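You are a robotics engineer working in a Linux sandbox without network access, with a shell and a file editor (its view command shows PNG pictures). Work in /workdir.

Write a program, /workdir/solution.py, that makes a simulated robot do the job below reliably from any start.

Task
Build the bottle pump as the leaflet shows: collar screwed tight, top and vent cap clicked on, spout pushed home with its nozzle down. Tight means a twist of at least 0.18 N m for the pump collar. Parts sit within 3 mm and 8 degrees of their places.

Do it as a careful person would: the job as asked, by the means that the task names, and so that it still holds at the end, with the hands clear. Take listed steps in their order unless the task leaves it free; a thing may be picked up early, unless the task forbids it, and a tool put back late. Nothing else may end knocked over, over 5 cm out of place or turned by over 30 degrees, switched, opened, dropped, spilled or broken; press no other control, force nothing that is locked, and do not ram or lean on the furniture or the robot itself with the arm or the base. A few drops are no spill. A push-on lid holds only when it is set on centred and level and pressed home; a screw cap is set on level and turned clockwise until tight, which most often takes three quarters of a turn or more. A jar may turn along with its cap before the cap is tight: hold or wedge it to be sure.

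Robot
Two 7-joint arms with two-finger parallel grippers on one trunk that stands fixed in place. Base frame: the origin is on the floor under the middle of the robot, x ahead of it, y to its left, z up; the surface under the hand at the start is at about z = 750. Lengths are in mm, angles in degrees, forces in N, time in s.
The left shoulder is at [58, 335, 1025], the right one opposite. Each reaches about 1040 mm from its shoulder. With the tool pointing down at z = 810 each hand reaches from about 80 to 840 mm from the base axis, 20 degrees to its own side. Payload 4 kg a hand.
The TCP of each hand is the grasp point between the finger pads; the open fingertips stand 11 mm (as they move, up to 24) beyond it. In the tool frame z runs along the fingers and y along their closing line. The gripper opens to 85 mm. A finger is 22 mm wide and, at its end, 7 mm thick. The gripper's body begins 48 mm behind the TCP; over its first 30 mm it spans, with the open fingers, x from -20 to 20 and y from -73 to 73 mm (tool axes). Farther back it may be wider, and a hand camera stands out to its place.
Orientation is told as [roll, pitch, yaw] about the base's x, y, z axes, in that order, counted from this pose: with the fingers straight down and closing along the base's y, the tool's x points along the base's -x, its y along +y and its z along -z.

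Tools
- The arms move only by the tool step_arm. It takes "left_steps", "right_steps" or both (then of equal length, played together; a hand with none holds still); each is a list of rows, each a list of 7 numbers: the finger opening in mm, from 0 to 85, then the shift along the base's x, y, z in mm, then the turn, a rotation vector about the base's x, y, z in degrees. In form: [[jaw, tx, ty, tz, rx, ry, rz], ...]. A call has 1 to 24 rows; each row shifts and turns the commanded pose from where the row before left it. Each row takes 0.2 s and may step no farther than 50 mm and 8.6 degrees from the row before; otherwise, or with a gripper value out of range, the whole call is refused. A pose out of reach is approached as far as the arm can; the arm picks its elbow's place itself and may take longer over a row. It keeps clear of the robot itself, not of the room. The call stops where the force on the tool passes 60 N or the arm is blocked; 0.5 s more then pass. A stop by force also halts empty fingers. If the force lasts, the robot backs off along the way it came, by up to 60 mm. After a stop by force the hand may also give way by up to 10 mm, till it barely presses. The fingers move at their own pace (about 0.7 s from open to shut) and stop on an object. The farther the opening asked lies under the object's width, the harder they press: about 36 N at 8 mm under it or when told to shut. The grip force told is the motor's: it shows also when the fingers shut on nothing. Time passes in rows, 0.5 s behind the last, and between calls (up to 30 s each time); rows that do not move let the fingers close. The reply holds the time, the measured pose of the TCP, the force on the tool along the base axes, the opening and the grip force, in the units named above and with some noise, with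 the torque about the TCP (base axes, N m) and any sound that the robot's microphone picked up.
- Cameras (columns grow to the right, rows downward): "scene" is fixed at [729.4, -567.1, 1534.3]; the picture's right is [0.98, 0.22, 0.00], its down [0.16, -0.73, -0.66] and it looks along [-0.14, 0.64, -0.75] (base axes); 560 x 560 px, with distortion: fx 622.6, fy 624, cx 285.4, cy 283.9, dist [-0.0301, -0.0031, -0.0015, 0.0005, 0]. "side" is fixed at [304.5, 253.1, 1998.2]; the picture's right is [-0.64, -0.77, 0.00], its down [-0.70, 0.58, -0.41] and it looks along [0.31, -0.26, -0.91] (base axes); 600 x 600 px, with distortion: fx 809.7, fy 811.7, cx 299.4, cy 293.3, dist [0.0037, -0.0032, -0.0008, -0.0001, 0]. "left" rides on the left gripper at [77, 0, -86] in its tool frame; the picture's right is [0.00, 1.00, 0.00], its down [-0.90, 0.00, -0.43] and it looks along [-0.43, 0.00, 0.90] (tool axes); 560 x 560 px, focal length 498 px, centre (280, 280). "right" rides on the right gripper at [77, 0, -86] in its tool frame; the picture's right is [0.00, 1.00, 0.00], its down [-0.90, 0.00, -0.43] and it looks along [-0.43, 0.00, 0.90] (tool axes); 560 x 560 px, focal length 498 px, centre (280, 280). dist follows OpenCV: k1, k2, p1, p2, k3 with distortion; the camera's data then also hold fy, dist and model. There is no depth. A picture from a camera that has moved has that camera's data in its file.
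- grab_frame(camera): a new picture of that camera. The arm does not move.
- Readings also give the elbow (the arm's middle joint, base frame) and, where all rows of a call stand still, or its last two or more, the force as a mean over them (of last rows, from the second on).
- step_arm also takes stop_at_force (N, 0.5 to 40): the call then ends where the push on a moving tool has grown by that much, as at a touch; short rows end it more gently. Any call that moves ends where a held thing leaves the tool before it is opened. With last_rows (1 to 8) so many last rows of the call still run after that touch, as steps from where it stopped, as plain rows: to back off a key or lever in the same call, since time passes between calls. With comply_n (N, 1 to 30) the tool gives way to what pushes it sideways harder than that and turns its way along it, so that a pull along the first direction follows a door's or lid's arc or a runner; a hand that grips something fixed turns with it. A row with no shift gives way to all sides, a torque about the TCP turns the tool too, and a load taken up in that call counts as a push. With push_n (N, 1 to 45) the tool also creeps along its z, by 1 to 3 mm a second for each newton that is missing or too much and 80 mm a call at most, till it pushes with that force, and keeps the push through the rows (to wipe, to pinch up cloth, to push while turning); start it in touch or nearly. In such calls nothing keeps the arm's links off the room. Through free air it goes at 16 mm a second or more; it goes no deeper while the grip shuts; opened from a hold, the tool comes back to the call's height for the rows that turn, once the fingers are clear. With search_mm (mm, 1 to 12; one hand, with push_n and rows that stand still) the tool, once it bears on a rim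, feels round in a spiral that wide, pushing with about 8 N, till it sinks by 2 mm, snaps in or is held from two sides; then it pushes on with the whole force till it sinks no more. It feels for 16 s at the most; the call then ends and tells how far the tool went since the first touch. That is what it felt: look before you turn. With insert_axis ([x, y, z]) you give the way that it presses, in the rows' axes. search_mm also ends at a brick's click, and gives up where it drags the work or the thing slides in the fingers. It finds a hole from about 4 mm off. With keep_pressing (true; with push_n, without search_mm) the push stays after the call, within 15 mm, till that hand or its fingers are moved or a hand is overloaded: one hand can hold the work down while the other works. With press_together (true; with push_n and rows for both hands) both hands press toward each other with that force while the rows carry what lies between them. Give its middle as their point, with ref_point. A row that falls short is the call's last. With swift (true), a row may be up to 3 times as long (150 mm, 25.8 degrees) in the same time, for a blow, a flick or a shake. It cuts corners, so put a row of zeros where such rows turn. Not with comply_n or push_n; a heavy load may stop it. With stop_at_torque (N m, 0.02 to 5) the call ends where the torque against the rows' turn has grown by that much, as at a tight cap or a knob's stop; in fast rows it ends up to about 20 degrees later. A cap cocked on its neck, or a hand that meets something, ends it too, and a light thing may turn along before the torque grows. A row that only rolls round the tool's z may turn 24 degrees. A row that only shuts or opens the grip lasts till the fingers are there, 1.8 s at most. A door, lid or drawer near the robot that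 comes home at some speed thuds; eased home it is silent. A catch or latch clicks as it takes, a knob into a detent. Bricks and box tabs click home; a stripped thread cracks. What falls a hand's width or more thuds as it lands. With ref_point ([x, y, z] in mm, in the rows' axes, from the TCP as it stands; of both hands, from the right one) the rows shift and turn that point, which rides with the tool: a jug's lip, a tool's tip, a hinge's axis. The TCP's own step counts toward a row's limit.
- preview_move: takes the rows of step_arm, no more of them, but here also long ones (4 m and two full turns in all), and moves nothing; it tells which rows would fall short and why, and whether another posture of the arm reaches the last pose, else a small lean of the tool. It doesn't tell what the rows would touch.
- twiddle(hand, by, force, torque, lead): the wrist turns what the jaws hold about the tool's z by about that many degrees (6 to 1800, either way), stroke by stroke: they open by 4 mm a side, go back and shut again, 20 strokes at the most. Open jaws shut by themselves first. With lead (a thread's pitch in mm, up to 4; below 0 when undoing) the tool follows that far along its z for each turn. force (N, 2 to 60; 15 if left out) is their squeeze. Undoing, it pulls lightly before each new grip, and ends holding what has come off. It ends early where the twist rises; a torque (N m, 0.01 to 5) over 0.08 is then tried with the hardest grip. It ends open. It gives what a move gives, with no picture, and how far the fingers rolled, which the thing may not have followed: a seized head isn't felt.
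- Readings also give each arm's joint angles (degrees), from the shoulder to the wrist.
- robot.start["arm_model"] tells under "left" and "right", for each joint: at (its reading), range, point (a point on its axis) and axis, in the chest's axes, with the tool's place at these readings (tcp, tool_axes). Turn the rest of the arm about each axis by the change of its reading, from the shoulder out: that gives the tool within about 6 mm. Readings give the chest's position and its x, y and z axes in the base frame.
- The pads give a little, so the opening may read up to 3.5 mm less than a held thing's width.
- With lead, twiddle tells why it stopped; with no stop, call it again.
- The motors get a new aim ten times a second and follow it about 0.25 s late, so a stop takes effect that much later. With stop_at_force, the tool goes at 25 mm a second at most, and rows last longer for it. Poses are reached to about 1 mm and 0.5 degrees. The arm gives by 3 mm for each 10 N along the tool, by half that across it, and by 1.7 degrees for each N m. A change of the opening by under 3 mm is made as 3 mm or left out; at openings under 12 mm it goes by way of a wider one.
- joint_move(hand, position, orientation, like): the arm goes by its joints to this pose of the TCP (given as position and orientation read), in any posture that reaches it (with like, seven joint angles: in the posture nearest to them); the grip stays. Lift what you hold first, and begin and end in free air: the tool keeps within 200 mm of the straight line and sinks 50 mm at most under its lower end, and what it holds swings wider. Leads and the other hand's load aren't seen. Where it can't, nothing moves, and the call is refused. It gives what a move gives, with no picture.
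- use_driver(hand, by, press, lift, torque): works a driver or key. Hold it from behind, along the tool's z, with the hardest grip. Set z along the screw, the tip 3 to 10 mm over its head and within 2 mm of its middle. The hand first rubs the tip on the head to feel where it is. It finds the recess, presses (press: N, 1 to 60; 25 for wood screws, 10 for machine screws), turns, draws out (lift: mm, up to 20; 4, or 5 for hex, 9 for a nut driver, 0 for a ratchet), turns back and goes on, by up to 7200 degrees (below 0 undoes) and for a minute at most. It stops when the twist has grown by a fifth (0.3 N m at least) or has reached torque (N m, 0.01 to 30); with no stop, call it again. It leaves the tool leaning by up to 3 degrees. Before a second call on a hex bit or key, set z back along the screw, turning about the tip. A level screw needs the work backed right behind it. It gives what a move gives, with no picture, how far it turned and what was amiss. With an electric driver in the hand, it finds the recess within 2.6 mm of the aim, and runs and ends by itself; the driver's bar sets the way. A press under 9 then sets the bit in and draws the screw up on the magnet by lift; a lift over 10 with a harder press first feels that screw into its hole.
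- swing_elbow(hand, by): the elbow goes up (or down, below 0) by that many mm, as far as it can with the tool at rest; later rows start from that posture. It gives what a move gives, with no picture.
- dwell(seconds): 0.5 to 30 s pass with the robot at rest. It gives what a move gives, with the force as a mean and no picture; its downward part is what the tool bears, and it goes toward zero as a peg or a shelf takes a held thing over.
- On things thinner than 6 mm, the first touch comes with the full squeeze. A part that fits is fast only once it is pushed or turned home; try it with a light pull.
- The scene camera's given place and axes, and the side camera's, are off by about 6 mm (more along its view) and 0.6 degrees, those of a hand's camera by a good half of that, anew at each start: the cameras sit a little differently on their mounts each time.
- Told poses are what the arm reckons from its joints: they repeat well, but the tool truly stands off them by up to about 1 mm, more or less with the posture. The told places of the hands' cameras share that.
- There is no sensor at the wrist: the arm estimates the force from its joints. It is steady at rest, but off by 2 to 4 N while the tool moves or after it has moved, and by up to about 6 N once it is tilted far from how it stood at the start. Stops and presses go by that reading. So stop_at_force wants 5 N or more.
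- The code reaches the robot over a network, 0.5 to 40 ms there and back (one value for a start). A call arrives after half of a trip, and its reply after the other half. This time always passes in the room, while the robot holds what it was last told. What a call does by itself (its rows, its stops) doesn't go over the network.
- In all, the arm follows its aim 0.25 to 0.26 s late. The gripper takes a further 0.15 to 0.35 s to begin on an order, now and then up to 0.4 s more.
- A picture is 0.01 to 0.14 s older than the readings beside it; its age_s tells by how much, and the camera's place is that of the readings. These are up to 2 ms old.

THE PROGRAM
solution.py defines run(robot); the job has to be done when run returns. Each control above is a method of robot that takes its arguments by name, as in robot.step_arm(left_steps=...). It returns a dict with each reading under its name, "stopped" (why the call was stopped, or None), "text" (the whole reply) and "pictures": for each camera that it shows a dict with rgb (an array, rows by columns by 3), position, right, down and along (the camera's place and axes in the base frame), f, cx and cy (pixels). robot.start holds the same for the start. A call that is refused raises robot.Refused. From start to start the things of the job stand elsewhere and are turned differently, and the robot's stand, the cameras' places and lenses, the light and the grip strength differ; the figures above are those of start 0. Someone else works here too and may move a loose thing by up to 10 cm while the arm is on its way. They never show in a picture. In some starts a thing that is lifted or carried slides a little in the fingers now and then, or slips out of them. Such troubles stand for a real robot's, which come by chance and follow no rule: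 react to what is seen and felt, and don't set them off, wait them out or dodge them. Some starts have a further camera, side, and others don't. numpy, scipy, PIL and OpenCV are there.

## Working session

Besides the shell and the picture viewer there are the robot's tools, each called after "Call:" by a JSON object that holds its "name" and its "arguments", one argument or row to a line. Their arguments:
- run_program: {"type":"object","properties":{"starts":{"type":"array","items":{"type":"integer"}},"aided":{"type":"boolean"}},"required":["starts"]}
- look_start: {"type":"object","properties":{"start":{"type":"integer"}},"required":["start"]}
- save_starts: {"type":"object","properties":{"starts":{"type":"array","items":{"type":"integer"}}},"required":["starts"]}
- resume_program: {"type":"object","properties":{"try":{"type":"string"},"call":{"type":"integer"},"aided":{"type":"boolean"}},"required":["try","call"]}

Start 0 reads:
time_s: 0.0
left_position: [423.8, 178.1, 1062.5]
left_orientation: [0.0, 0.0, 0.1]
left_wrist_force: [0.0, 0.0, 0.0]
left_moment: [0.0, 0.0, 0.0]
left_gripper_width: 85.1
left_gripper_force: 0.0
left_joint angles: [-21.1, 22.0, -62.4, 88.5, 19.6, 81.4, 137.4]
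left_elbow: [198.8, 393.0, 1416.9]
right_position: [463.9, -283.6, 1050.5]
right_orientation: [0.0, -0.1, 0.0]
right_wrist_force: [0.0, 0.0, 0.0]
right_moment: [0.0, 0.0, 0.0]
right_gripper_width: 85.1
right_gripper_force: 0.1
right_joint angles: [-40.7, 32.2, -77.7, 88.2, 31.6, 84.9, 142.1]
right_elbow: [218.9, -481.2, 1384.1]
chest position: [-0.1, 0.0, 1024.7]
chest axes: [[1.0, 0.0004, 0.0], [-0.0004, 1.0, 0.0], [0.0, 0.0, 1.0]]
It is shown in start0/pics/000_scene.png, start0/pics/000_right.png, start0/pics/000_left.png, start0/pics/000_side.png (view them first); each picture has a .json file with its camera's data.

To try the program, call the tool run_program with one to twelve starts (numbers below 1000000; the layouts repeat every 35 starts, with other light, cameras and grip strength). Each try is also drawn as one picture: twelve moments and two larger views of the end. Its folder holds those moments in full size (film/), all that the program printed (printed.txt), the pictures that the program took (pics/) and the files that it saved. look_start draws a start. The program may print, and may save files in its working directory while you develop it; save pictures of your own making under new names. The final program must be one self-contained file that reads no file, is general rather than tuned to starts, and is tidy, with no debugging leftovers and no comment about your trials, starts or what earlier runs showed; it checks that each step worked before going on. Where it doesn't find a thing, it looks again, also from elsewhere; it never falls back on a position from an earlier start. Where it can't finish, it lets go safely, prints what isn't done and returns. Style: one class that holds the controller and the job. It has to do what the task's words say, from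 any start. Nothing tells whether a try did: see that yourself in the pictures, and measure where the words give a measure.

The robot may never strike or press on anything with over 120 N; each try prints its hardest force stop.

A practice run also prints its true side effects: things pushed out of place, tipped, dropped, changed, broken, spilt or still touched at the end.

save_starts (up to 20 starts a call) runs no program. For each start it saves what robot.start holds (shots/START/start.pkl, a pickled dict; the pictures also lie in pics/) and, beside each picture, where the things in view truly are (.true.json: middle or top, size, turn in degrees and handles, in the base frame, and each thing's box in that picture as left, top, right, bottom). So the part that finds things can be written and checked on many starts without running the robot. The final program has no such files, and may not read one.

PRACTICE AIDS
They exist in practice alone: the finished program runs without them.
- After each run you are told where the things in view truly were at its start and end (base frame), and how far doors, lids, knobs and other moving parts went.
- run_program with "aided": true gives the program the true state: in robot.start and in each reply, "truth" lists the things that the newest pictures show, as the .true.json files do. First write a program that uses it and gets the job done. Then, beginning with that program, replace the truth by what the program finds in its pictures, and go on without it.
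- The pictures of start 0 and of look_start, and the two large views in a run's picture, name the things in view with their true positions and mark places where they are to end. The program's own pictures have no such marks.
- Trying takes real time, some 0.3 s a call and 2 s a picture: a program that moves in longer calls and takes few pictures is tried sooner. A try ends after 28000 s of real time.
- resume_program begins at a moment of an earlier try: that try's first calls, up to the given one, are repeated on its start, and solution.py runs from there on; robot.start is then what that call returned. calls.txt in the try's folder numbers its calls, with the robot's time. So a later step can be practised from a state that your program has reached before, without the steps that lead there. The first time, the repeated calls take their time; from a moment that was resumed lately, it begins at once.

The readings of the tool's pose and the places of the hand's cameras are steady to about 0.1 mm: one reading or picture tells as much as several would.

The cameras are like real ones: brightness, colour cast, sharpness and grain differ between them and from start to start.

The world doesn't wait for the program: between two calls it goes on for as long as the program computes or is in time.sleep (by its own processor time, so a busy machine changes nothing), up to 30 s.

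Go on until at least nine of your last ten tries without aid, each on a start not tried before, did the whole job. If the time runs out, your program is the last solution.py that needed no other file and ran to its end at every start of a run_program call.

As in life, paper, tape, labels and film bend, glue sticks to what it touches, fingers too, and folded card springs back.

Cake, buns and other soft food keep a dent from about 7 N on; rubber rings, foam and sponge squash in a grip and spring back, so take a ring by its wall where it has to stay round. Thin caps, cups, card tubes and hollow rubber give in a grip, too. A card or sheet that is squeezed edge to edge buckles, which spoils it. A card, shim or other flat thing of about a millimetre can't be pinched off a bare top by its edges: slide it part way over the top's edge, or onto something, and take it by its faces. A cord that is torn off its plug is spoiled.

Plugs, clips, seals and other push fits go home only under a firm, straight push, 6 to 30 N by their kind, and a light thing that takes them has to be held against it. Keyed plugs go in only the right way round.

```bash
cd /workdir; ls -laR . | head -50; nproc; free -g; python3 -V; python3 -c "import numpy, scipy, cv2, PIL; print(numpy.__version__, scipy.__version__, cv2.__version__, PIL.__version__)"; cat start0/pics/*.json
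```

```text
.:
total 16
drwxr-xr-x  4 agent agent 4096 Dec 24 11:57 .
drwxr-xr-x 22 root  root  4096 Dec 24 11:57 ..
drwxr-xr-x  2 agent agent 4096 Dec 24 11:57 pics
drwxr-xr-x  3 agent agent 4096 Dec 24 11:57 start0

./pics:
total 8
drwxr-xr-x 2 agent agent 4096 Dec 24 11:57 .
drwxr-xr-x 4 agent agent 4096 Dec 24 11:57 ..

./start0:
total 12
drwxr-xr-x 3 agent agent 4096 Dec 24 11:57 .
drwxr-xr-x 4 agent agent 4096 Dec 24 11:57 ..
drwxr-xr-x 2 agent agent 4096 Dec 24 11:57 pics

./start0/pics:
total 1380
drwxr-xr-x 2 agent agent   4096 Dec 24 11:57 .
drwxr-xr-x 3 agent agent   4096 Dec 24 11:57 ..
-rw-r--r-- 1 agent agent    193 Jan  1  1970 000_left.json
-rw-r--r-- 1 agent agent 291540 Jan  1  1970 000_left.png
-rw-r--r-- 1 agent agent    195 Jan  1  1970 000_right.json
-rw-r--r-- 1 agent agent 299486 Jan  1  1970 000_right.png
-rw-r--r-- 1 agent agent    275 Jan  1  1970 000_scene.json
-rw-r--r-- 1 agent agent 376768 Jan  1  1970 000_scene.png
-rw-r--r-- 1 agent agent    277 Jan  1  1970 000_side.json
-rw-r--r-- 1 agent agent 413141 Jan  1  1970 000_side.png
2
               total        used        free      shared  buff/cache   available
Mem:               3           0           3           0           0           3
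Swap:              0           0           0
Python 3.13.15
2.3.5 1.16.1 4.12.0 12.3.0
{"position": [346.2, 177.6, 1148.6], "right": [-0.0012, 1.0, 0.0021], "down": [0.9028, 0.0002, 0.4302], "along": [0.4302, 0.0024, -0.9028], "f": 498.3, "cx": 280.0, "cy": 280.0, "age_s": 0.045}{"position": [387.1, -283.4, 1135.9], "right": [-0.0006, 1.0, 0.0017], "down": [0.9015, -0.0002, 0.4329], "along": [0.4329, 0.0017, -0.9015], "f": 498.3, "cx": 280.0, "cy": 280.0, "age_s": 0.021}{"position": [729.4, -567.1, 1534.3], "right": [0.9761, 0.2172, 0.0], "down": [0.1634, -0.7345, -0.6587], "along": [-0.143, 0.6429, -0.7524], "f": 622.6, "cx": 285.4, "cy": 283.9, "fy": 624.0, "dist": [-0.0301, -0.0031, -0.0015, 0.0005, 0], "model": "radial", "age_s": 0.023}{"position": [304.5, 253.1, 1998.2], "right": [-0.6374, -0.7705, 0.0], "down": [-0.7033, 0.5819, -0.4083], "along": [0.3146, -0.2603, -0.9128], "f": 809.7, "cx": 299.4, "cy": 293.3, "fy": 811.7, "dist": [0.0037, -0.0032, -0.0008, -0.0001, 0], "model": "radial", "age_s": 0.033}
```

View /workdir/start0/pics/000_scene.png

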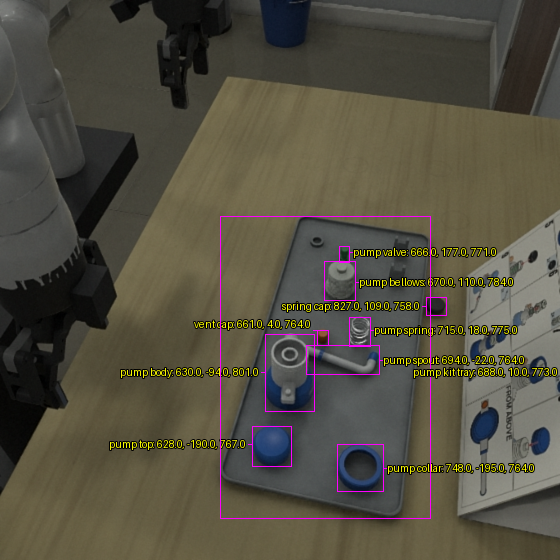

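View /workdir/start0/pics/000_right.png

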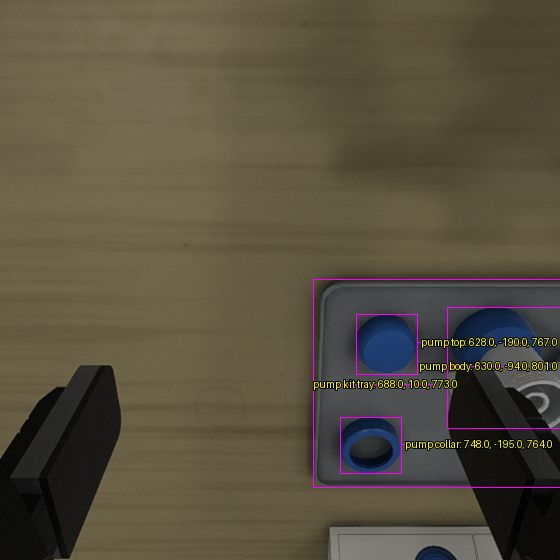

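View /workdir/start0/pics/000_left.png

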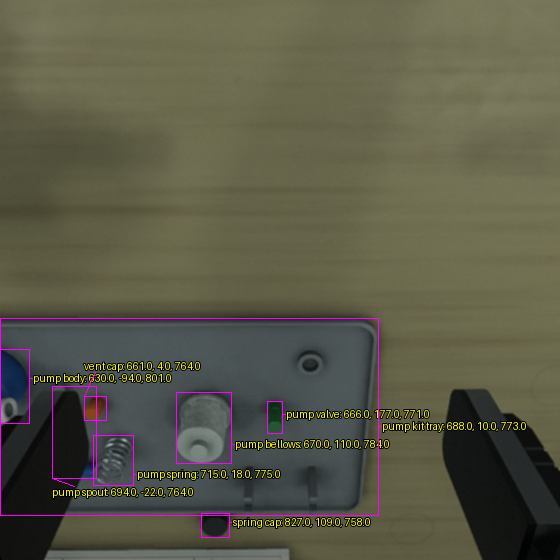

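View /workdir/start0/pics/000_side.png

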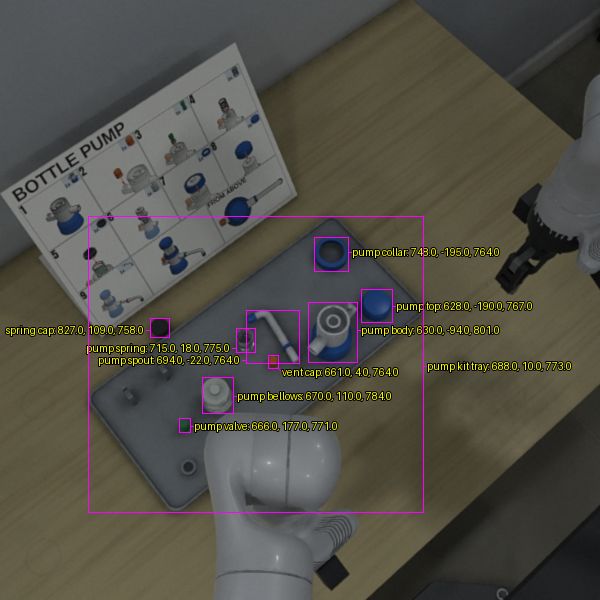

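Call:
{"name": "save_starts", "arguments": {
  "starts": [0,1,2,3,4,5,6,7,8,9,10,11,12,13,14,15,16,17,18,19]
}}

```text
shots/0: start.pkl, pics/000_scene.true.json, pics/000_right.true.json, pics/000_left.true.json, pics/000_side.true.json
shots/1: start.pkl, pics/000_scene.true.json, pics/000_right.true.json, pics/000_left.true.json, pics/000_side.true.json
shots/2: start.pkl, pics/000_scene.true.json, pics/000_right.true.json, pics/000_left.true.json, pics/000_side.true.json
shots/3: start.pkl, pics/000_scene.true.json, pics/000_right.true.json, pics/000_left.true.json, pics/000_side.true.json
shots/4: start.pkl, pics/000_scene.true.json, pics/000_right.true.json, pics/000_left.true.json, pics/000_side.true.json
shots/5: start.pkl, pics/000_scene.true.json, pics/000_right.true.json, pics/000_left.true.json, pics/000_side.true.json
shots/6: start.pkl, pics/000_scene.true.json, pics/000_right.true.json, pics/000_left.true.json, pics/000_side.true.json
shots/7: start.pkl, pics/000_scene.true.json, pics/000_right.true.json, pics/000_left.true.json, pics/000_side.true.json
shots/8: start.pkl, pics/000_scene.true.json, pics/000_right.true.json, pics/000_left.true.json, pics/000_side.true.json
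shots/9: start.pkl, pics/000_scene.true.json, pics/000_right.true.json, pics/000_left.true.json, pics/000_side.true.json
shots/10: start.pkl, pics/000_scene.true.json, pics/000_right.true.json, pics/000_left.true.json, pics/000_side.true.json
shots/11: start.pkl, pics/000_scene.true.json, pics/000_right.true.json, pics/000_left.true.json, pics/000_side.true.json
shots/12: start.pkl, pics/000_scene.true.json, pics/000_right.true.json, pics/000_left.true.json, pics/000_side.true.json
shots/13: start.pkl, pics/000_scene.true.json, pics/000_right.true.json, pics/000_left.true.json, pics/000_side.true.json
shots/14: start.pkl, pics/000_scene.true.json, pics/000_right.true.json, pics/000_left.true.json, pics/000_side.true.json
shots/15: start.pkl, pics/000_scene.true.json, pics/000_right.true.json, pics/000_left.true.json, pics/000_side.true.json
shots/16: start.pkl, pics/000_scene.true.json, pics/000_right.true.json, pics/000_left.true.json, pics/000_side.true.json
shots/17: start.pkl, pics/000_scene.true.json, pics/000_right.true.json, pics/000_left.true.json, pics/000_side.true.json
shots/18: start.pkl, pics/000_scene.true.json, pics/000_right.true.json, pics/000_left.true.json, pics/000_side.true.json
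shots/19: start.pkl, pics/000_scene.true.json, pics/000_right.true.json, pics/000_left.true.json, pics/000_side.true.json
```

```bash
cd /workdir; ls shots/0 shots/0/pics; for c in scene left; do python3 -m json.tool --compact shots/0/pics/000_$c.true.json; done; python3 -c "
import pickle
s=pickle.load(open('shots/0/start.pkl','rb'))
for k,v in s.items():
    if k=='pictures':
        for c,p in v.items(): print(c,{a:(b.shape if a=='rgb' else b) for a,b in p.items()})
    else: print(repr(k),':',v)
"
```

```text
shots/0:
pics
start.pkl

shots/0/pics:
000_left.json
000_left.png
000_left.true.json
000_right.json
000_right.png
000_right.true.json
000_scene.json
000_scene.png
000_scene.true.json
000_side.json
000_side.png
000_side.true.json
{"time_s":0.0,"things":[{"name":"pump body","centre":[630.0,-94.0,801.0],"size":[103.0,72.0,92.0],"yaw":100.0,"tilt":0,"foot_top_z":[755.0,847.0],"box":[265,334,314,411]},{"name":"pump valve","centre":[666.0,177.0,771.0],"size":[14.0,14.0,32.0],"yaw":101.0,"tilt":0,"foot_top_z":[755.0,787.0],"box":[339,246,349,262]},{"name":"pump spring","centre":[715.0,18.0,775.0],"size":[29.0,29.0,40.0],"yaw":-2.0,"tilt":0,"foot_top_z":[755.0,795.0],"box":[349,317,370,346]},{"name":"spring cap","centre":[827.0,109.0,758.0],"size":[30.0,30.0,16.0],"yaw":88.0,"tilt":0,"foot_top_z":[750.0,766.0],"box":[426,297,446,315]},{"name":"pump bellows","centre":[670.0,110.0,784.0],"size":[49.0,49.0,58.0],"yaw":15.0,"tilt":0,"foot_top_z":[755.0,813.0],"box":[324,261,355,300]},{"name":"pump spout","centre":[694.0,-22.0,764.0],"size":[110.0,18.0,43.0],"yaw":-10.0,"tilt":95,"foot_top_z":[750.0,777.0],"box":[306,345,379,374]},{"name":"vent cap","centre":[661.0,4.0,764.0],"size":[16.0,16.0,18.0],"yaw":154.0,"tilt":0,"foot_top_z":[755.0,773.0],"box":[317,330,328,345]},{"name":"pump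 collar","centre":[748.0,-195.0,764.0],"size":[58.0,58.0,18.0],"yaw":-90.0,"tilt":0,"foot_top_z":[755.0,773.0],"box":[337,444,383,491]},{"name":"pump top","centre":[628.0,-190.0,767.0],"size":[52.0,52.0,24.0],"yaw":-90.0,"tilt":0,"foot_top_z":[755.0,779.0],"box":[252,426,291,466]},{"name":"pump kit tray","centre":[688.0,10.0,773.0],"size":[520.0,240.0,46.0],"yaw":-90.0,"tilt":0,"foot_top_z":[750.0,796.0],"box":[220,216,430,518]}]}
{"time_s":0.0,"things":[{"name":"pump body","centre":[630.0,-94.0,801.0],"size":[103.0,72.0,92.0],"yaw":100.0,"tilt":0,"foot_top_z":[755.0,847.0],"box":[0,349,29,423]},{"name":"pump valve","centre":[666.0,177.0,771.0],"size":[14.0,14.0,32.0],"yaw":101.0,"tilt":0,"foot_top_z":[755.0,787.0],"box":[267,401,282,433]},{"name":"pump spring","centre":[715.0,18.0,775.0],"size":[29.0,29.0,40.0],"yaw":-2.0,"tilt":0,"foot_top_z":[755.0,795.0],"box":[93,435,133,485]},{"name":"spring cap","centre":[827.0,109.0,758.0],"size":[30.0,30.0,16.0],"yaw":88.0,"tilt":0,"foot_top_z":[750.0,766.0],"box":[201,513,229,537]},{"name":"pump bellows","centre":[670.0,110.0,784.0],"size":[49.0,49.0,58.0],"yaw":15.0,"tilt":0,"foot_top_z":[755.0,813.0],"box":[176,392,231,463]},{"name":"pump spout","centre":[694.0,-22.0,764.0],"size":[110.0,18.0,43.0],"yaw":-10.0,"tilt":95,"foot_top_z":[750.0,777.0],"box":[52,386,96,478]},{"name":"vent cap","centre":[661.0,4.0,764.0],"size":[16.0,16.0,18.0],"yaw":154.0,"tilt":0,"foot_top_z":[755.0,773.0],"box":[84,396,106,420]},{"name":"pump collar","centre":[748.0,-195.0,764.0],"size":[58.0,58.0,18.0],"yaw":-90.0,"tilt":0,"foot_top_z":[755.0,773.0]},{"name":"pump top","centre":[628.0,-190.0,767.0],"size":[52.0,52.0,24.0],"yaw":-90.0,"tilt":0,"foot_top_z":[755.0,779.0]},{"name":"pump kit tray","centre":[688.0,10.0,773.0],"size":[520.0,240.0,46.0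],"yaw":-90.0,"tilt":0,"foot_top_z":[750.0,796.0],"box":[0,318,378,515]}]}
'stopped' : None
'text' : time_s: 0.0
left_position: [423.8, 178.1, 1062.5]
left_orientation: [0.0, 0.0, 0.1]
left_wrist_force: [0.0, 0.0, 0.0]
left_moment: [0.0, 0.0, 0.0]
left_gripper_width: 85.1
left_gripper_force: 0.0
left_joint angles: [-21.1, 22.0, -62.4, 88.5, 19.6, 81.4, 137.4]
left_elbow: [198.8, 393.0, 1416.9]
right_position: [463.9, -283.6, 1050.5]
right_orientation: [0.0, -0.1, 0.0]
right_wrist_force: [0.0, 0.0, 0.0]
right_moment: [0.0, 0.0, 0.0]
right_gripper_width: 85.1
right_gripper_force: 0.1
right_joint angles: [-40.7, 32.2, -77.7, 88.2, 31.6, 84.9, 142.1]
right_elbow: [218.9, -481.2, 1384.1]
chest position: [-0.1, 0.0, 1024.7]
chest axes: [[1.0, 0.0004, 0.0], [-0.0004, 1.0, 0.0], [0.0, 0.0, 1.0]]
'time_s' : 0.0
'left_position' : [423.8, 178.1, 1062.5]
'left_orientation' : [0.0, 0.0, 0.1]
'left_wrist_force' : [0.0, 0.0, 0.0]
'left_moment' : [0.0, 0.0, 0.0]
'left_gripper_width' : 85.1
'left_gripper_force' : 0.0
'left_joint angles' : [-21.1, 22.0, -62.4, 88.5, 19.6, 81.4, 137.4]
'left_elbow' : [198.8, 393.0, 1416.9]
'right_position' : [463.9, -283.6, 1050.5]
'right_orientation' : [0.0, -0.1, 0.0]
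'right_wrist_force' : [0.0, 0.0, 0.0]
'right_moment' : [0.0, 0.0, 0.0]
'right_gripper_width' : 85.1
'right_gripper_force' : 0.1
'right_joint angles' : [-40.7, 32.2, -77.7, 88.2, 31.6, 84.9, 142.1]
'right_elbow' : [218.9, -481.2, 1384.1]
'chest position' : [-0.1, 0.0, 1024.7]
'chest axes' : [[1.0, 0.0004, 0.0], [-0.0004, 1.0, 0.0], [0.0, 0.0, 1.0]]
scene {'position': array([ 729.4, -567.1, 1534.3]), 'right': array([0.9761, 0.2172, 0.    ]), 'down': array([ 0.1634, -0.7345, -0.6587]), 'along': array([-0.143 ,  0.6429, -0.7524]), 'f': 622.6, 'cx': 285.4, 'cy': 283.9, 'fy': 624.0, 'dist': array([-0.0301, -0.0031, -0.0015,  0.0005,  0.    ]), 'model': 'radial', 'age_s': 0.023, 'rgb': (560, 560, 3)}
right {'position': array([ 387.1, -283.4, 1135.9]), 'right': array([-6.0e-04,  1.0e+00,  1.7e-03]), 'down': array([ 9.015e-01, -2.000e-04,  4.329e-01]), 'along': array([ 0.4329,  0.0017, -0.9015]), 'f': 498.3, 'cx': 280.0, 'cy': 280.0, 'age_s': 0.021, 'rgb': (560, 560, 3)}
left {'position': array([ 346.2,  177.6, 1148.6]), 'right': array([-0.0012,  1.    ,  0.0021]), 'down': array([9.028e-01, 2.000e-04, 4.302e-01]), 'along': array([ 0.4302,  0.0024, -0.9028]), 'f': 498.3, 'cx': 280.0, 'cy': 280.0, 'age_s': 0.045, 'rgb': (560, 560, 3)}
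side {'position': array([ 304.5,  253.1, 1998.2]), 'right': array([-0.6374, -0.7705,  0.    ]), 'down': array([-0.7033,  0.5819, -0.4083]), 'along': array([ 0.3146, -0.2603, -0.9128]), 'f': 809.7, 'cx': 299.4, 'cy': 293.3, 'fy': 811.7, 'dist': array([ 0.0037, -0.0032, -0.0008, -0.0001,  0.    ]), 'model': 'radial', 'age_s': 0.033, 'rgb': (600, 600, 3)}
'arm_model' : {'left': {'at': [-21.1, 22.01, -62.4, 88.54, 19.63, 81.39, 137.4], 'range': [[-175.0, 175.0], [-126.0, 126.0], [-175.0, 175.0], [2.0, 145.0], [-175.0, 175.0], [-117.0, 117.0], [-175.0, 175.0]], 'point': [[60.0, 330.0, -128.4], [58.1, 335.0, 0.0], [129.3, 369.4, 195.0], [199.1, 393.1, 392.2], [347.1, 249.1, 363.1], [424.1, 178.2, 347.2], [424.0, 178.1, 179.7]], 'axis': [[0.0, 0.0, -1.0], [-0.36, 0.9329, 0.0], [0.3497, 0.1349, 0.9271], [0.5997, 0.728, -0.3322], [0.7285, -0.6685, -0.15], [0.6761, 0.7368, 0.0], [-0.0002, 0.0001, -1.0]], 'slides': [False, False, False, False, False, False, False], 'tcp': [424.0, 178.1, 37.7], 'tool_axes': [[-1.0, -0.001, 0.0002], [-0.001, 1.0, 0.0001], [-0.0002, 0.0001, -1.0]]}, 'right': {'at': [-40.73, 32.21, -77.71, 88.22, 31.61, 84.89, 142.12], 'range': [[-175.0, 175.0], [-126.0, 126.0], [-175.0, 175.0], [2.0, 145.0], [-175.0, 175.0], [-117.0, 117.0], [-175.0, 175.0]], 'point': [[60.0, -330.0, -128.4], [56.5, -334.1, 0.0], [137.3, -412.1, 178.0], [219.2, -480.8, 359.3], [379.9, -348.8, 344.5], [463.1, -283.8, 335.3], [463.4, -283.7, 167.8]], 'axis': [[0.0, 0.0, 1.0], [0.6525, 0.7578, 0.0], [-0.4039, 0.3478, -0.8461], [-0.4876, 0.7008, 0.5208], [-0.7862, -0.6118, 0.0872], [-0.6142, 0.7891, -0.0017], [-0.0025, 0.0002, 1.0]], 'slides': [False, False, False, False, False, False, False], 'tcp': [463.8, -283.8, 25.8], 'tool_axes': [[-1.0, -0.0003, -0.0025], [-0.0003, 1.0, -0.0002], [0.0025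, -0.0002, -1.0]]}}
```

Call:
{"name": "save_starts", "arguments": {
  "starts": [20,21,22,23,24]
}}

```text
shots/20: start.pkl, pics/000_scene.true.json, pics/000_right.true.json, pics/000_left.true.json, pics/000_side.true.json
shots/21: start.pkl, pics/000_scene.true.json, pics/000_right.true.json, pics/000_left.true.json, pics/000_side.true.json
shots/22: start.pkl, pics/000_scene.true.json, pics/000_right.true.json, pics/000_left.true.json, pics/000_side.true.json
shots/23: start.pkl, pics/000_scene.true.json, pics/000_right.true.json, pics/000_left.true.json, pics/000_side.true.json
shots/24: start.pkl, pics/000_scene.true.json, pics/000_right.true.json, pics/000_left.true.json, pics/000_side.true.json
```

```bash
cd /workdir; cat > util.py <<'E'
import pickle, json, glob, numpy as np, cv2
from PIL import Image
def load(n): return pickle.load(open(f'/workdir/shots/{n}/start.pkl','rb'))
def truth(n):
    d={}
    for f in glob.glob(f'/workdir/shots/{n}/pics/*.true.json'):
        for t in json.load(open(f))['things']: d[t['name']]=t
    return d
def mont(ims,cols,path):
    h=max(i.shape[0] for i in ims); w=max(i.shape[1] for i in ims)
    rows=(len(ims)+cols-1)//cols
    M=np.zeros((rows*h,cols*w,3),np.uint8)
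    for k,i in enumerate(ims):
        M[k//cols*h:k//cols*h+i.shape[0],k%cols*w:k%cols*w+i.shape[1]]=i
    Image.fromarray(M).save(path)
E
python3 -c "
from util import *
for n in range(20):
    s=load(n); t=truth(n)
    print(n,list(s['pictures']),s['left_position'],s['right_position'], s['chest position'])
    for k,v in t.items(): print('    ',k,v['centre'],v['size'],v['yaw'],v['tilt'],v['foot_top_z'])
" > all.txt; head -70 all.txt; mkdir -p v; python3 -c "
from util import *
mont([load(n)['pictures']['scene']['rgb'] for n in range(9)],3,'v/a.png')
s=load(0)
im=s['pictures']['side']['rgb'][30:340,0:310]
Image.fromarray(cv2.resize(im,None,fx=4,fy=4,interpolation=cv2.INTER_CUBIC)).save('v/b.png')
"
```

```text
0 ['scene', 'right', 'left', 'side'] [423.8, 178.1, 1062.5] [463.9, -283.6, 1050.5] [-0.1, 0.0, 1024.7]
     pump body [630.0, -94.0, 801.0] [103.0, 72.0, 92.0] 100.0 0 [755.0, 847.0]
     pump valve [666.0, 177.0, 771.0] [14.0, 14.0, 32.0] 101.0 0 [755.0, 787.0]
     pump spring [715.0, 18.0, 775.0] [29.0, 29.0, 40.0] -2.0 0 [755.0, 795.0]
     spring cap [827.0, 109.0, 758.0] [30.0, 30.0, 16.0] 88.0 0 [750.0, 766.0]
     pump bellows [670.0, 110.0, 784.0] [49.0, 49.0, 58.0] 15.0 0 [755.0, 813.0]
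     pump spout [694.0, -22.0, 764.0] [110.0, 18.0, 43.0] -10.0 95 [750.0, 777.0]
     vent cap [661.0, 4.0, 764.0] [16.0, 16.0, 18.0] 154.0 0 [755.0, 773.0]
     pump collar [748.0, -195.0, 764.0] [58.0, 58.0, 18.0] -90.0 0 [755.0, 773.0]
     pump top [628.0, -190.0, 767.0] [52.0, 52.0, 24.0] -90.0 0 [755.0, 779.0]
     pump kit tray [688.0, 10.0, 773.0] [520.0, 240.0, 46.0] -90.0 0 [750.0, 796.0]
1 ['scene', 'right', 'left', 'side'] [509.2, 383.5, 1052.6] [372.9, -50.0, 1044.7] [0.0, 0.1, 1024.8]
     pump body [512.0, 103.0, 801.0] [103.0, 72.0, 92.0] 173.0 0 [755.0, 847.0]
     pump valve [531.0, 298.0, 771.0] [14.0, 14.0, 32.0] 5.0 0 [755.0, 787.0]
     pump spring [675.0, 125.0, 775.0] [29.0, 29.0, 40.0] 82.0 0 [755.0, 795.0]
     spring cap [573.0, 222.0, 763.0] [30.0, 30.0, 16.0] -107.0 0 [755.0, 771.0]
     pump bellows [680.0, 61.0, 784.0] [49.0, 49.0, 58.0] -152.0 0 [755.0, 813.0]
     pump spout [658.0, 220.0, 781.0] [110.0, 18.0, 43.0] -90.0 0 [759.0, 802.0]
     vent cap [584.0, 293.0, 764.0] [16.0, 16.0, 18.0] -133.0 0 [755.0, 773.0]
     pump collar [636.0, -99.0, 764.0] [58.0, 58.0, 18.0] 97.0 0 [755.0, 773.0]
     pump top [560.0, -53.0, 767.0] [52.0, 52.0, 24.0] 99.0 0 [755.0, 779.0]
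     pump kit tray [588.0, 60.0, 773.0] [520.0, 240.0, 46.0] -90.0 0 [750.0, 796.0]
     pump leaflet [830.0, 182.0, 883.0] [420.0, 193.0, 265.0] -90.0 0 [750.0, 1015.0]
2 ['scene', 'right', 'left', 'side'] [415.5, 197.2, 1083.3] [431.0, -159.7, 1119.2] [0.1, -0.1, 1024.7]
     pump body [581.0, -53.0, 801.0] [103.0, 72.0, 92.0] 49.0 0 [755.0, 847.0]
     pump valve [594.0, 113.0, 771.0] [14.0, 14.0, 32.0] -25.0 0 [755.0, 787.0]
     pump spring [726.0, 16.0, 775.0] [29.0, 29.0, 40.0] -93.0 0 [755.0, 795.0]
     spring cap [690.0, 230.0, 763.0] [30.0, 30.0, 16.0] 156.0 0 [755.0, 771.0]
     pump bellows [669.0, 155.0, 784.0] [49.0, 49.0, 58.0] -62.0 0 [755.0, 813.0]
     pump spout [791.0, 235.0, 760.0] [110.0, 18.0, 43.0] -117.0 70 [736.0, 785.0]
     vent cap [506.0, 49.0, 759.0] [16.0, 16.0, 18.0] -20.0 0 [750.0, 768.0]
     pump collar [697.0, -213.0, 764.0] [58.0, 58.0, 18.0] -163.0 0 [755.0, 773.0]
     pump top [565.0, -173.0, 767.0] [52.0, 52.0, 24.0] -47.0 0 [755.0, 779.0]
3 ['scene', 'right', 'left', 'side'] [502.8, 205.2, 1038.1] [488.2, -238.4, 1042.0] [-0.1, 0.1, 1024.7]
     pump body [551.0, 54.0, 801.0] [103.0, 72.0, 92.0] -166.0 0 [755.0, 847.0]
     pump valve [454.0, 202.0, 766.0] [14.0, 14.0, 32.0] -110.0 0 [750.0, 782.0]
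     pump spring [644.0, 43.0, 775.0] [29.0, 29.0, 40.0] 157.0 0 [755.0, 795.0]
     spring cap [731.0, 90.0, 758.0] [30.0, 30.0, 16.0] -44.0 0 [750.0, 766.0]
     pump bellows [658.0, -40.0, 784.0] [49.0, 49.0, 58.0] -90.0 0 [755.0, 813.0]
     pump spout [689.0, 169.0, 768.0] [110.0, 18.0, 43.0] 172.0 97 [749.0, 788.0]
     vent cap [459.0, -25.0, 759.0] [16.0, 16.0, 18.0] -69.0 0 [750.0, 768.0]
     pump collar [634.0, -124.0, 764.0] [58.0, 58.0, 18.0] 87.0 0 [755.0, 773.0]
     pump top [507.0, -105.0, 767.0] [52.0, 52.0, 24.0] -87.0 0 [755.0, 779.0]
     pump kit tray [588.0, 60.0, 773.0] [520.0, 240.0, 46.0] -90.0 0 [750.0, 796.0]
4 ['scene', 'right', 'left', 'side'] [417.7, 192.5, 1127.9] [367.0, -80.8, 1132.3] [-0.0, -0.0, 1024.8]
     pump body [632.0, 34.0, 801.0] [103.0, 72.0, 92.0] -5.0 0 [755.0, 847.0]
     pump valve [643.0, 333.0, 766.0] [14.0, 14.0, 32.0] 9.0 0 [750.0, 782.0]
     pump spring [690.0, 177.0, 775.0] [29.0, 29.0, 40.0] -112.0 0 [755.0, 795.0]
     spring cap [764.0, 103.0, 763.0] [30.0, 30.0, 16.0] -115.0 0 [755.0, 771.0]
     pump bellows [775.0, -19.0, 784.0] [49.0, 49.0, 58.0] 49.0 0 [755.0, 813.0]
     pump spout [789.0, 275.0, 770.0] [110.0, 18.0, 43.0] -98.0 90 [760.0, 781.0]
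     vent cap [646.0, 268.0, 764.0] [16.0, 16.0, 18.0] 21.0 0 [755.0, 773.0]
     pump collar [751.0, -112.0, 764.0] [58.0, 58.0, 18.0] 34.0 0 [755.0, 773.0]
     pump top [636.0, -101.0, 767.0] [52.0, 52.0, 24.0] -55.0 0 [755.0, 779.0]
5 ['scene', 'right', 'left', 'side'] [446.4, 310.0, 1118.9] [447.2, -108.0, 1127.8] [0.1, -0.1, 1024.9]
     pump body [642.0, 77.0, 801.0] [103.0, 72.0, 92.0] -24.0 0 [755.0, 847.0]
     pump valve [630.0, 243.0, 771.0] [14.0, 14.0, 32.0] 80.0 0 [755.0, 787.0]
     pump spring [847.0, 188.0, 770.0] [29.0, 29.0, 40.0] 74.0 0 [750.0, 790.0]
     spring cap [681.0, 229.0, 763.0] [30.0, 30.0, 16.0] -60.0 0 [755.0, 771.0]
     pump bellows [757.0, 109.0, 784.0] [49.0, 49.0, 58.0] 171.0 0 [755.0, 813.0]
     pump spout [758.0, 270.0, 781.0] [110.0, 18.0, 43.0] -90.0 0 [759.0, 802.0]
     vent cap [581.0, 182.0, 764.0] [16.0, 16.0, 18.0] -137.0 0 [755.0, 773.0]
     pump collar [719.0, -66.0, 764.0] [58.0, 58.0, 18.0] 155.0 0 [755.0, 773.0]
     pump top [609.0, -119.0, 767.0] [52.0, 52.0, 24.0] -32.0 0 [755.0, 779.0]
6 ['scene', 'right', 'left', 'side'] [484.5, 246.3, 1067.5] [433.7, -153.3, 1073.3] [-0.1, -0.1, 1024.7]
     pump body [544.0, -17.0, 801.0] [103.0, 72.0, 92.0] -166.0 0 [755.0, 847.0]
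     pump valve [662.0, 275.0, 771.0] [14.0, 14.0, 32.0] 56.0 0 [755.0, 787.0]
     pump spring [676.0, 213.0, 775.0] [29.0, 29.0, 40.0] -157.0 0 [755.0, 795.0]
     spring cap [607.0, 210.0, 763.0] [30.0, 30.0, 16.0] -72.0 0 [755.0, 771.0]
     pump bellows [598.0, -103.0, 784.0] [49.0, 49.0, 58.0] -88.0 0 [755.0, 813.0]
```

View /workdir/v/a.png

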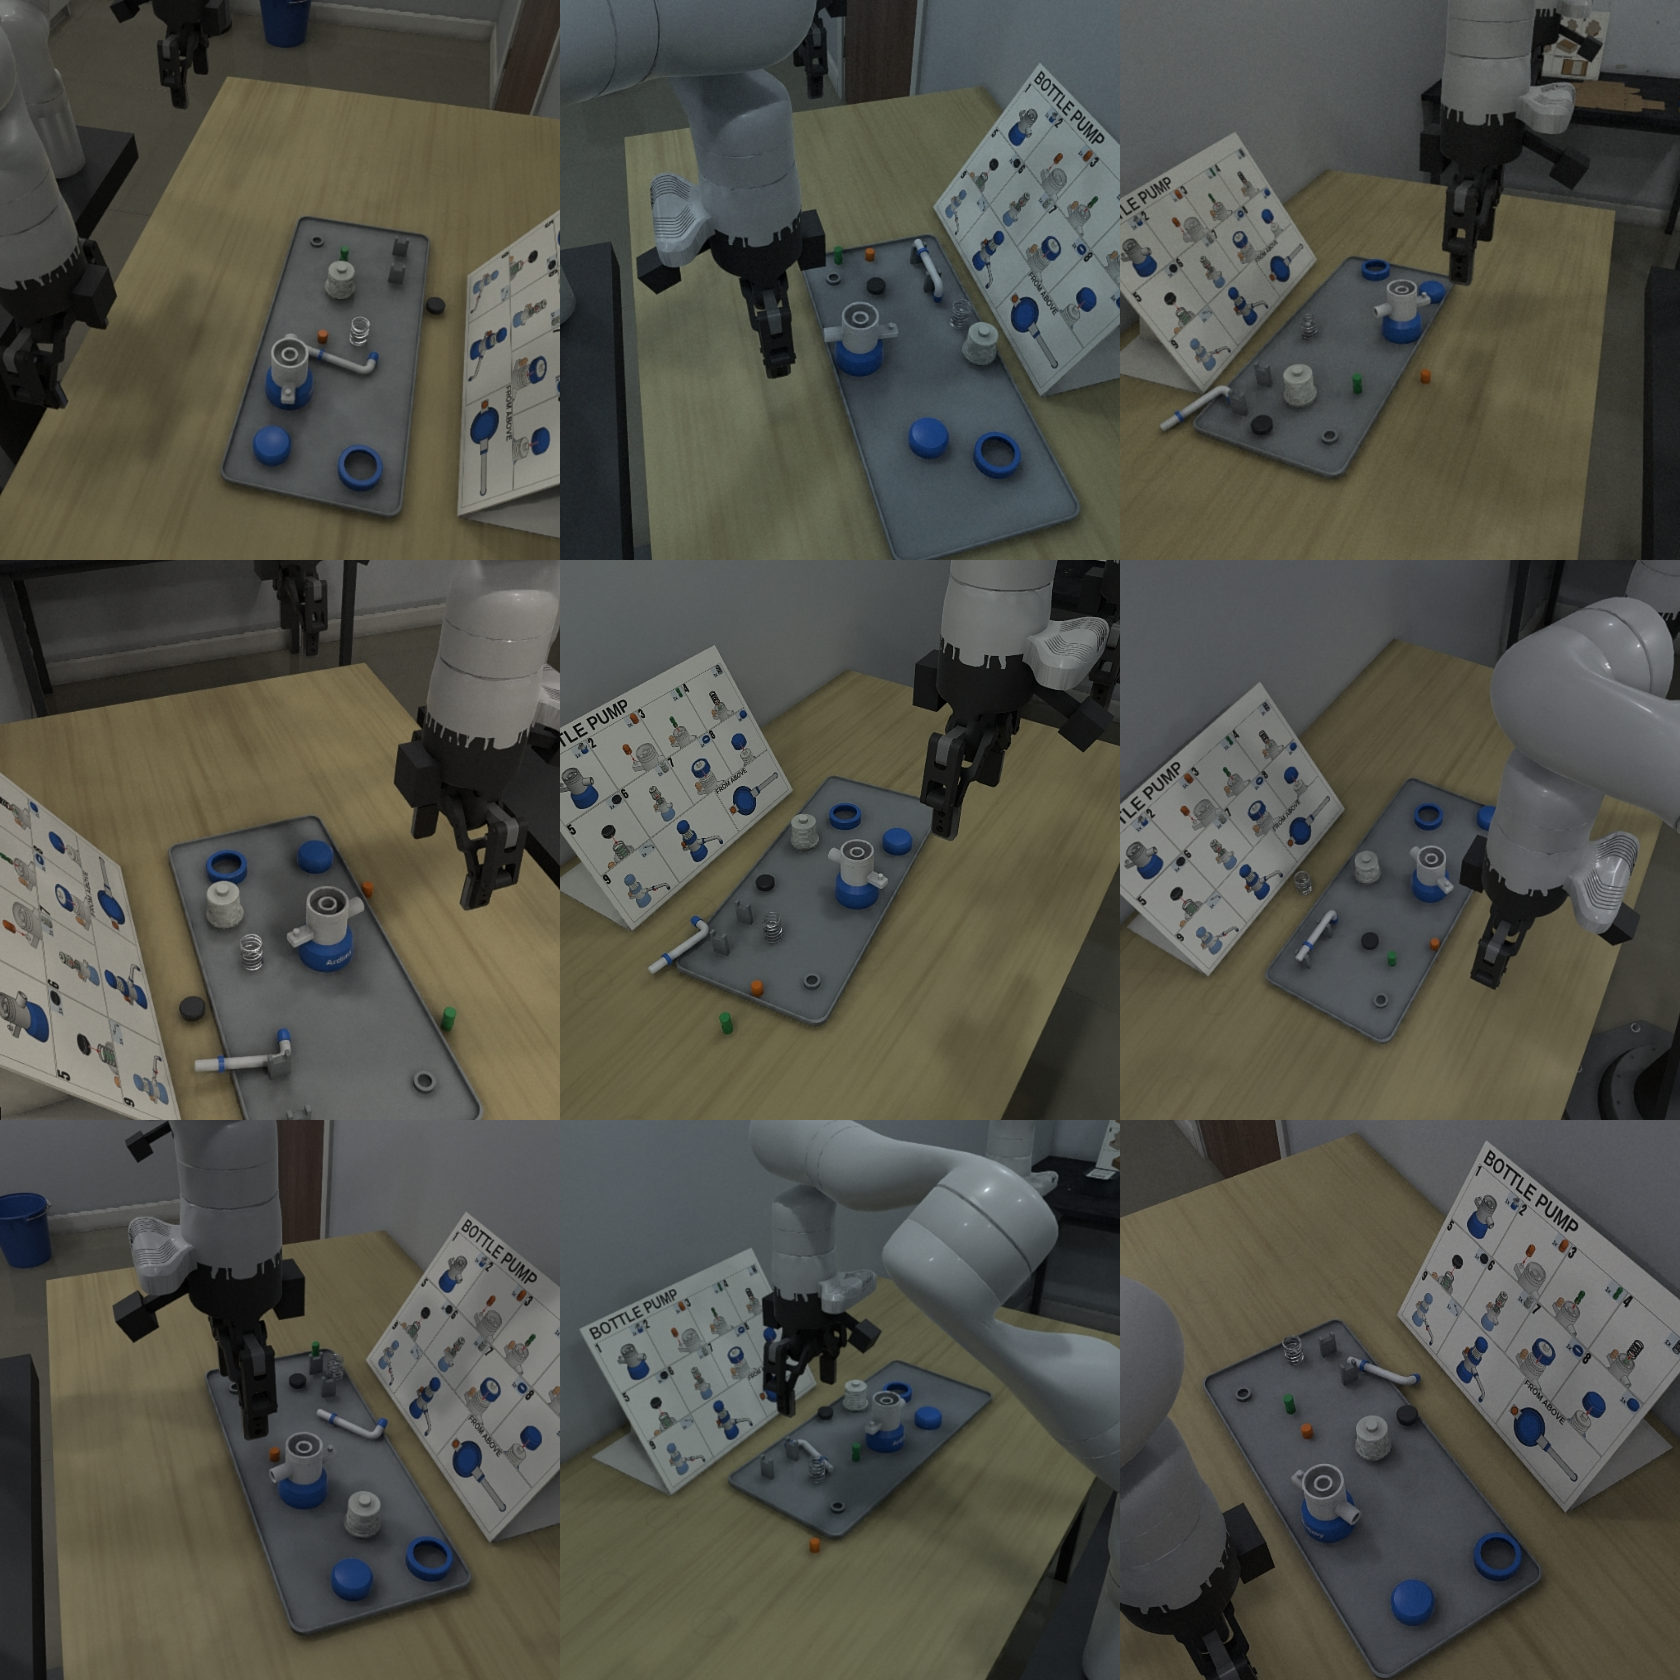

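View /workdir/v/b.png

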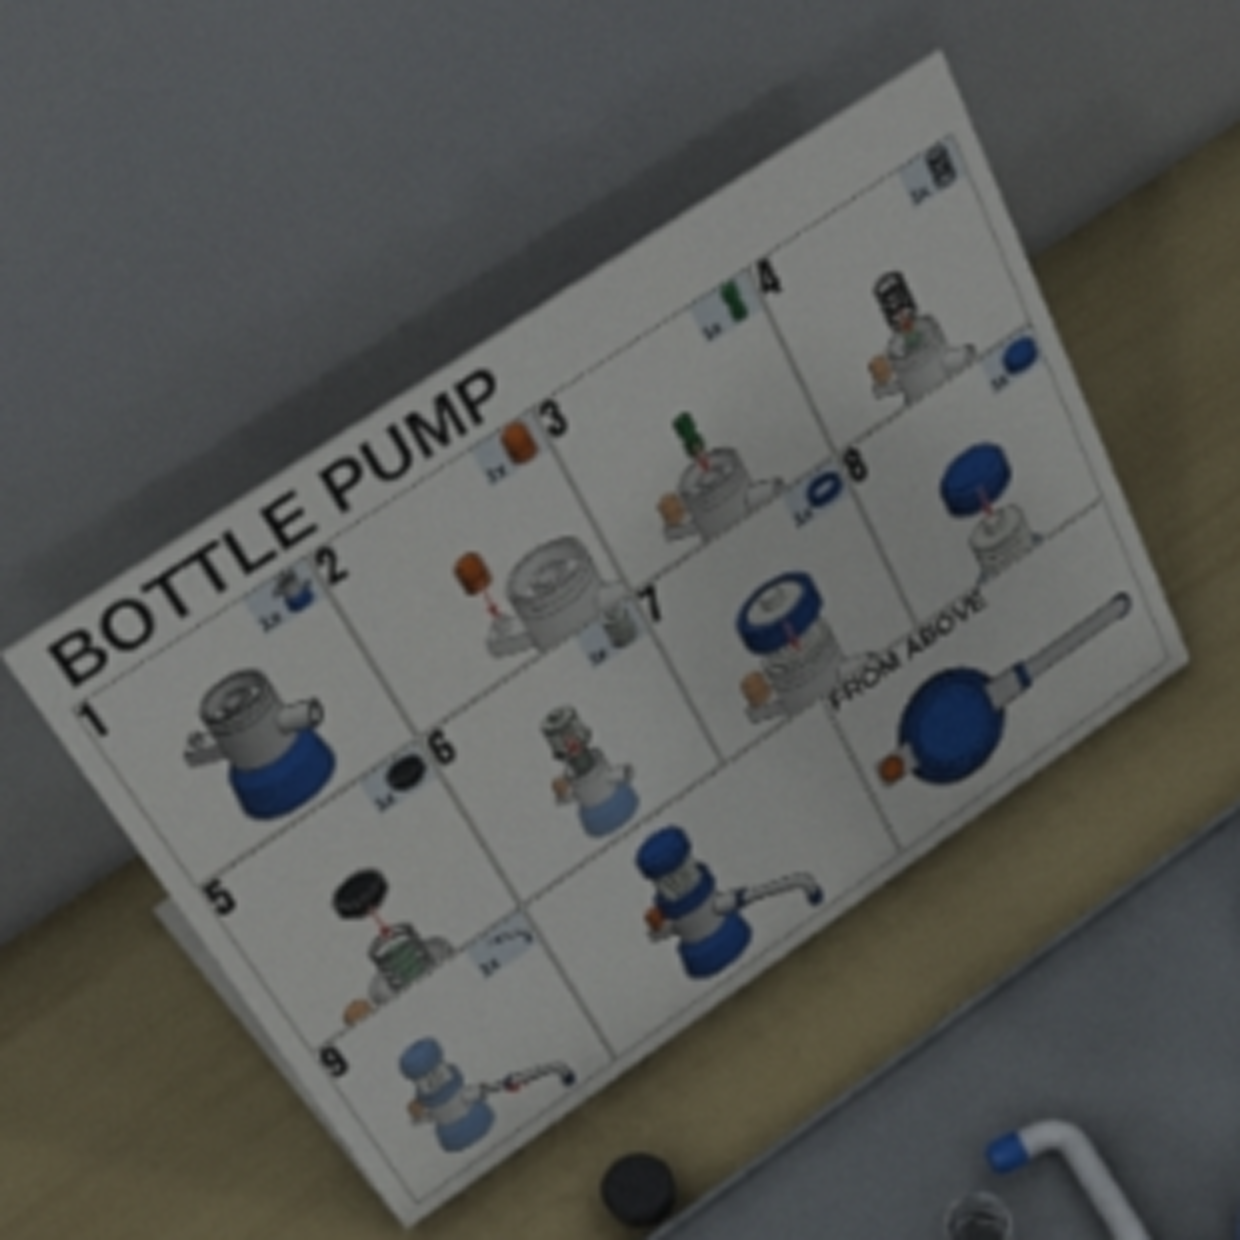

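```bash
cd /workdir; python3 -c "
from util import *
for n in range(25):
    s=load(n); t=truth(n)
    f=lambda k: (f'{t[k][\"centre\"][0]:.0f},{t[k][\"centre\"][1]:.0f},{t[k][\"centre\"][2]:.0f} y{t[k][\"yaw\"]:.0f} t{t[k][\"tilt\"]}' if k in t else '-')
    print(n,'side' in s['pictures'],'body',f('pump body'),'| spout',f('pump spout'),'| tray',f('pump kit tray'),'| leaf',f('pump leaflet'), [k for k in t if t[k]['tilt'] and 'spout' not in k], len(t))
import collections
d=collections.defaultdict(list)
for n in range(25):
    for k,v in truth(n).items(): d[k].append(v['centre'])
for k,v in d.items(): print(k,len(v),np.min(v,0),np.max(v,0))
print([ (n,load(n)['pictures']['scene']['position'].round().tolist()) for n in range(25)])
print([ (n,load(n)['pictures']['left']['rgb'].shape,load(n)['pictures']['left']['f']) for n in range(25)])
"
```

```text
0 True body 630,-94,801 y100 t0 | spout 694,-22,764 y-10 t95 | tray 688,10,773 y-90 t0 | leaf - [] 10
1 True body 512,103,801 y173 t0 | spout 658,220,781 y-90 t0 | tray 588,60,773 y-90 t0 | leaf 830,182,883 y-90 t0 [] 11
2 True body 581,-53,801 y49 t0 | spout 791,235,760 y-117 t70 | tray - | leaf - [] 9
3 True body 551,54,801 y-166 t0 | spout 689,169,768 y172 t97 | tray 588,60,773 y-90 t0 | leaf - [] 10
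4 True body 632,34,801 y-5 t0 | spout 789,275,770 y-98 t90 | tray - | leaf - [] 9
5 True body 642,77,801 y-24 t0 | spout 758,270,781 y-90 t0 | tray - | leaf - [] 9
6 True body 544,-17,801 y-166 t0 | spout 659,89,769 y-50 t118 | tray 579,29,773 y-90 t0 | leaf - [] 10
7 True body 551,71,801 y-95 t0 | spout 636,189,764 y-27 t95 | tray 581,67,773 y-95 t0 | leaf - ['spring cap'] 10
8 True body 623,117,801 y-71 t0 | spout 809,287,761 y-64 t58 | tray 688,160,773 y-90 t0 | leaf - ['spring cap'] 10
9 True body 617,4,801 y-19 t0 | spout 754,162,781 y-89 t0 | tray 685,2,773 y-89 t0 | leaf - [] 10
10 True body 609,107,801 y-111 t0 | spout 704,137,764 y-87 t95 | tray 638,60,773 y-90 t0 | leaf - [] 10
11 True body 559,-41,801 y104 t0 | spout 708,120,781 y-90 t0 | tray 638,-40,773 y-90 t0 | leaf - [] 10
12 True body 579,130,801 y82 t0 | spout 788,132,759 y-110 t95 | tray 637,160,773 y-95 t0 | leaf - [] 10
13 True body 584,-33,801 y-173 t0 | spout 694,103,764 y175 t95 | tray 638,-40,773 y-90 t0 | leaf - [] 10
14 True body 562,203,801 y29 t0 | spout 774,123,759 y-106 t95 | tray 626,174,773 y-91 t0 | leaf - ['spring cap'] 10
15 True body 567,152,801 y-93 t0 | spout 809,302,759 y-113 t95 | tray 640,190,773 y-90 t0 | leaf - [] 10
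16 True body 607,-98,801 y-101 t0 | spout 690,91,781 y-87 t0 | tray 627,-72,773 y-87 t0 | leaf - [] 10
17 True body 571,75,801 y105 t0 | spout 708,320,781 y-90 t0 | tray 638,160,773 y-90 t0 | leaf - ['pump bellows'] 10
18 True body 560,26,801 y80 t0 | spout 694,239,761 y-8 t63 | tray 617,69,773 y-88 t0 | leaf - [] 10
19 True body 555,127,801 y13 t0 | spout 715,359,761 y-65 t62 | tray 597,154,773 y-92 t0 | leaf - [] 10
20 True body 560,68,801 y-52 t0 | spout 739,209,781 y-100 t0 | tray 641,64,773 y-100 t0 | leaf - [] 10
21 True body 526,164,801 y4 t0 | spout 739,118,759 y98 t95 | tray 588,110,773 y-90 t0 | leaf - [] 10
22 True body 562,58,801 y-16 t0 | spout 538,352,764 y27 t95 | tray 588,160,773 y-90 t0 | leaf - [] 10
23 True body 608,-86,801 y75 t0 | spout 637,198,764 y3 t95 | tray 688,10,773 y-90 t0 | leaf - [] 10
24 True body 591,-28,801 y86 t0 | spout 709,170,767 y14 t93 | tray 638,60,773 y-90 t0 | leaf - [] 10
pump body 25 [512. -98. 801.] [642. 203. 801.]
pump valve 25 [453.  53. 766.] [666. 432. 771.]
pump spring 25 [595. -95. 770.] [847. 383. 775.]
spring cap 25 [573.   5. 758.] [836. 365. 764.]
pump bellows 25 [ 574. -123.  781.] [783. 346. 784.]
pump spout 25 [538. -22. 759.] [809. 359. 781.]
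vent cap 25 [ 459. -131.  759.] [661. 391. 764.]
pump collar 25 [ 606. -245.  764.] [770. 188. 764.]
pump top 25 [ 502. -215.  767.] [727.  89. 767.]
pump kit tray 22 [579. -72. 773.] [688. 190. 773.]
pump leaflet 1 [830. 182. 883.] [830. 182. 883.]
[(0, [729.0, -567.0, 1534.0]), (1, [339.0, -434.0, 1505.0]), (2, [311.0, 687.0, 1368.0]), (3, [771.0, 571.0, 1444.0]), (4, [272.0, 618.0, 1451.0]), (5, [412.0, 587.0, 1622.0]), (6, [338.0, -580.0, 1447.0]), (7, [47.0, 1021.0, 1518.0]), (8, [477.0, -315.0, 1577.0]), (9, [332.0, 631.0, 1339.0]), (10, [418.0, 691.0, 1431.0]), (11, [332.0, -636.0, 1412.0]), (12, [224.0, -506.0, 1348.0]), (13, [287.0, 632.0, 1382.0]), (14, [-19.0, 975.0, 1517.0]), (15, [793.0, 732.0, 1441.0]), (16, [401.0, 498.0, 1488.0]), (17, [434.0, 656.0, 1553.0]), (18, [161.0, -541.0, 1377.0]), (19, [390.0, 716.0, 1482.0]), (20, [344.0, 707.0, 1335.0]), (21, [80.0, 791.0, 1348.0]), (22, [365.0, 605.0, 1622.0]), (23, [196.0, -856.0, 1612.0]), (24, [379.0, 485.0, 1561.0])]
[(0, (560, 560, 3), 498.3), (1, (560, 560, 3), 498.3), (2, (560, 560, 3), 498.3), (3, (560, 560, 3), 498.3), (4, (560, 560, 3), 498.3), (5, (560, 560, 3), 498.3), (6, (560, 560, 3), 498.3), (7, (560, 560, 3), 498.3), (8, (560, 560, 3), 498.3), (9, (560, 560, 3), 498.3), (10, (560, 560, 3), 498.3), (11, (560, 560, 3), 498.3), (12, (560, 560, 3), 498.3), (13, (560, 560, 3), 498.3), (14, (560, 560, 3), 498.3), (15, (560, 560, 3), 498.3), (16, (560, 560, 3), 498.3), (17, (560, 560, 3), 498.3), (18, (560, 560, 3), 498.3), (19, (560, 560, 3), 498.3), (20, (560, 560, 3), 498.3), (21, (560, 560, 3), 498.3), (22, (560, 560, 3), 498.3), (23, (560, 560, 3), 498.3), (24, (560, 560, 3), 498.3)]
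```

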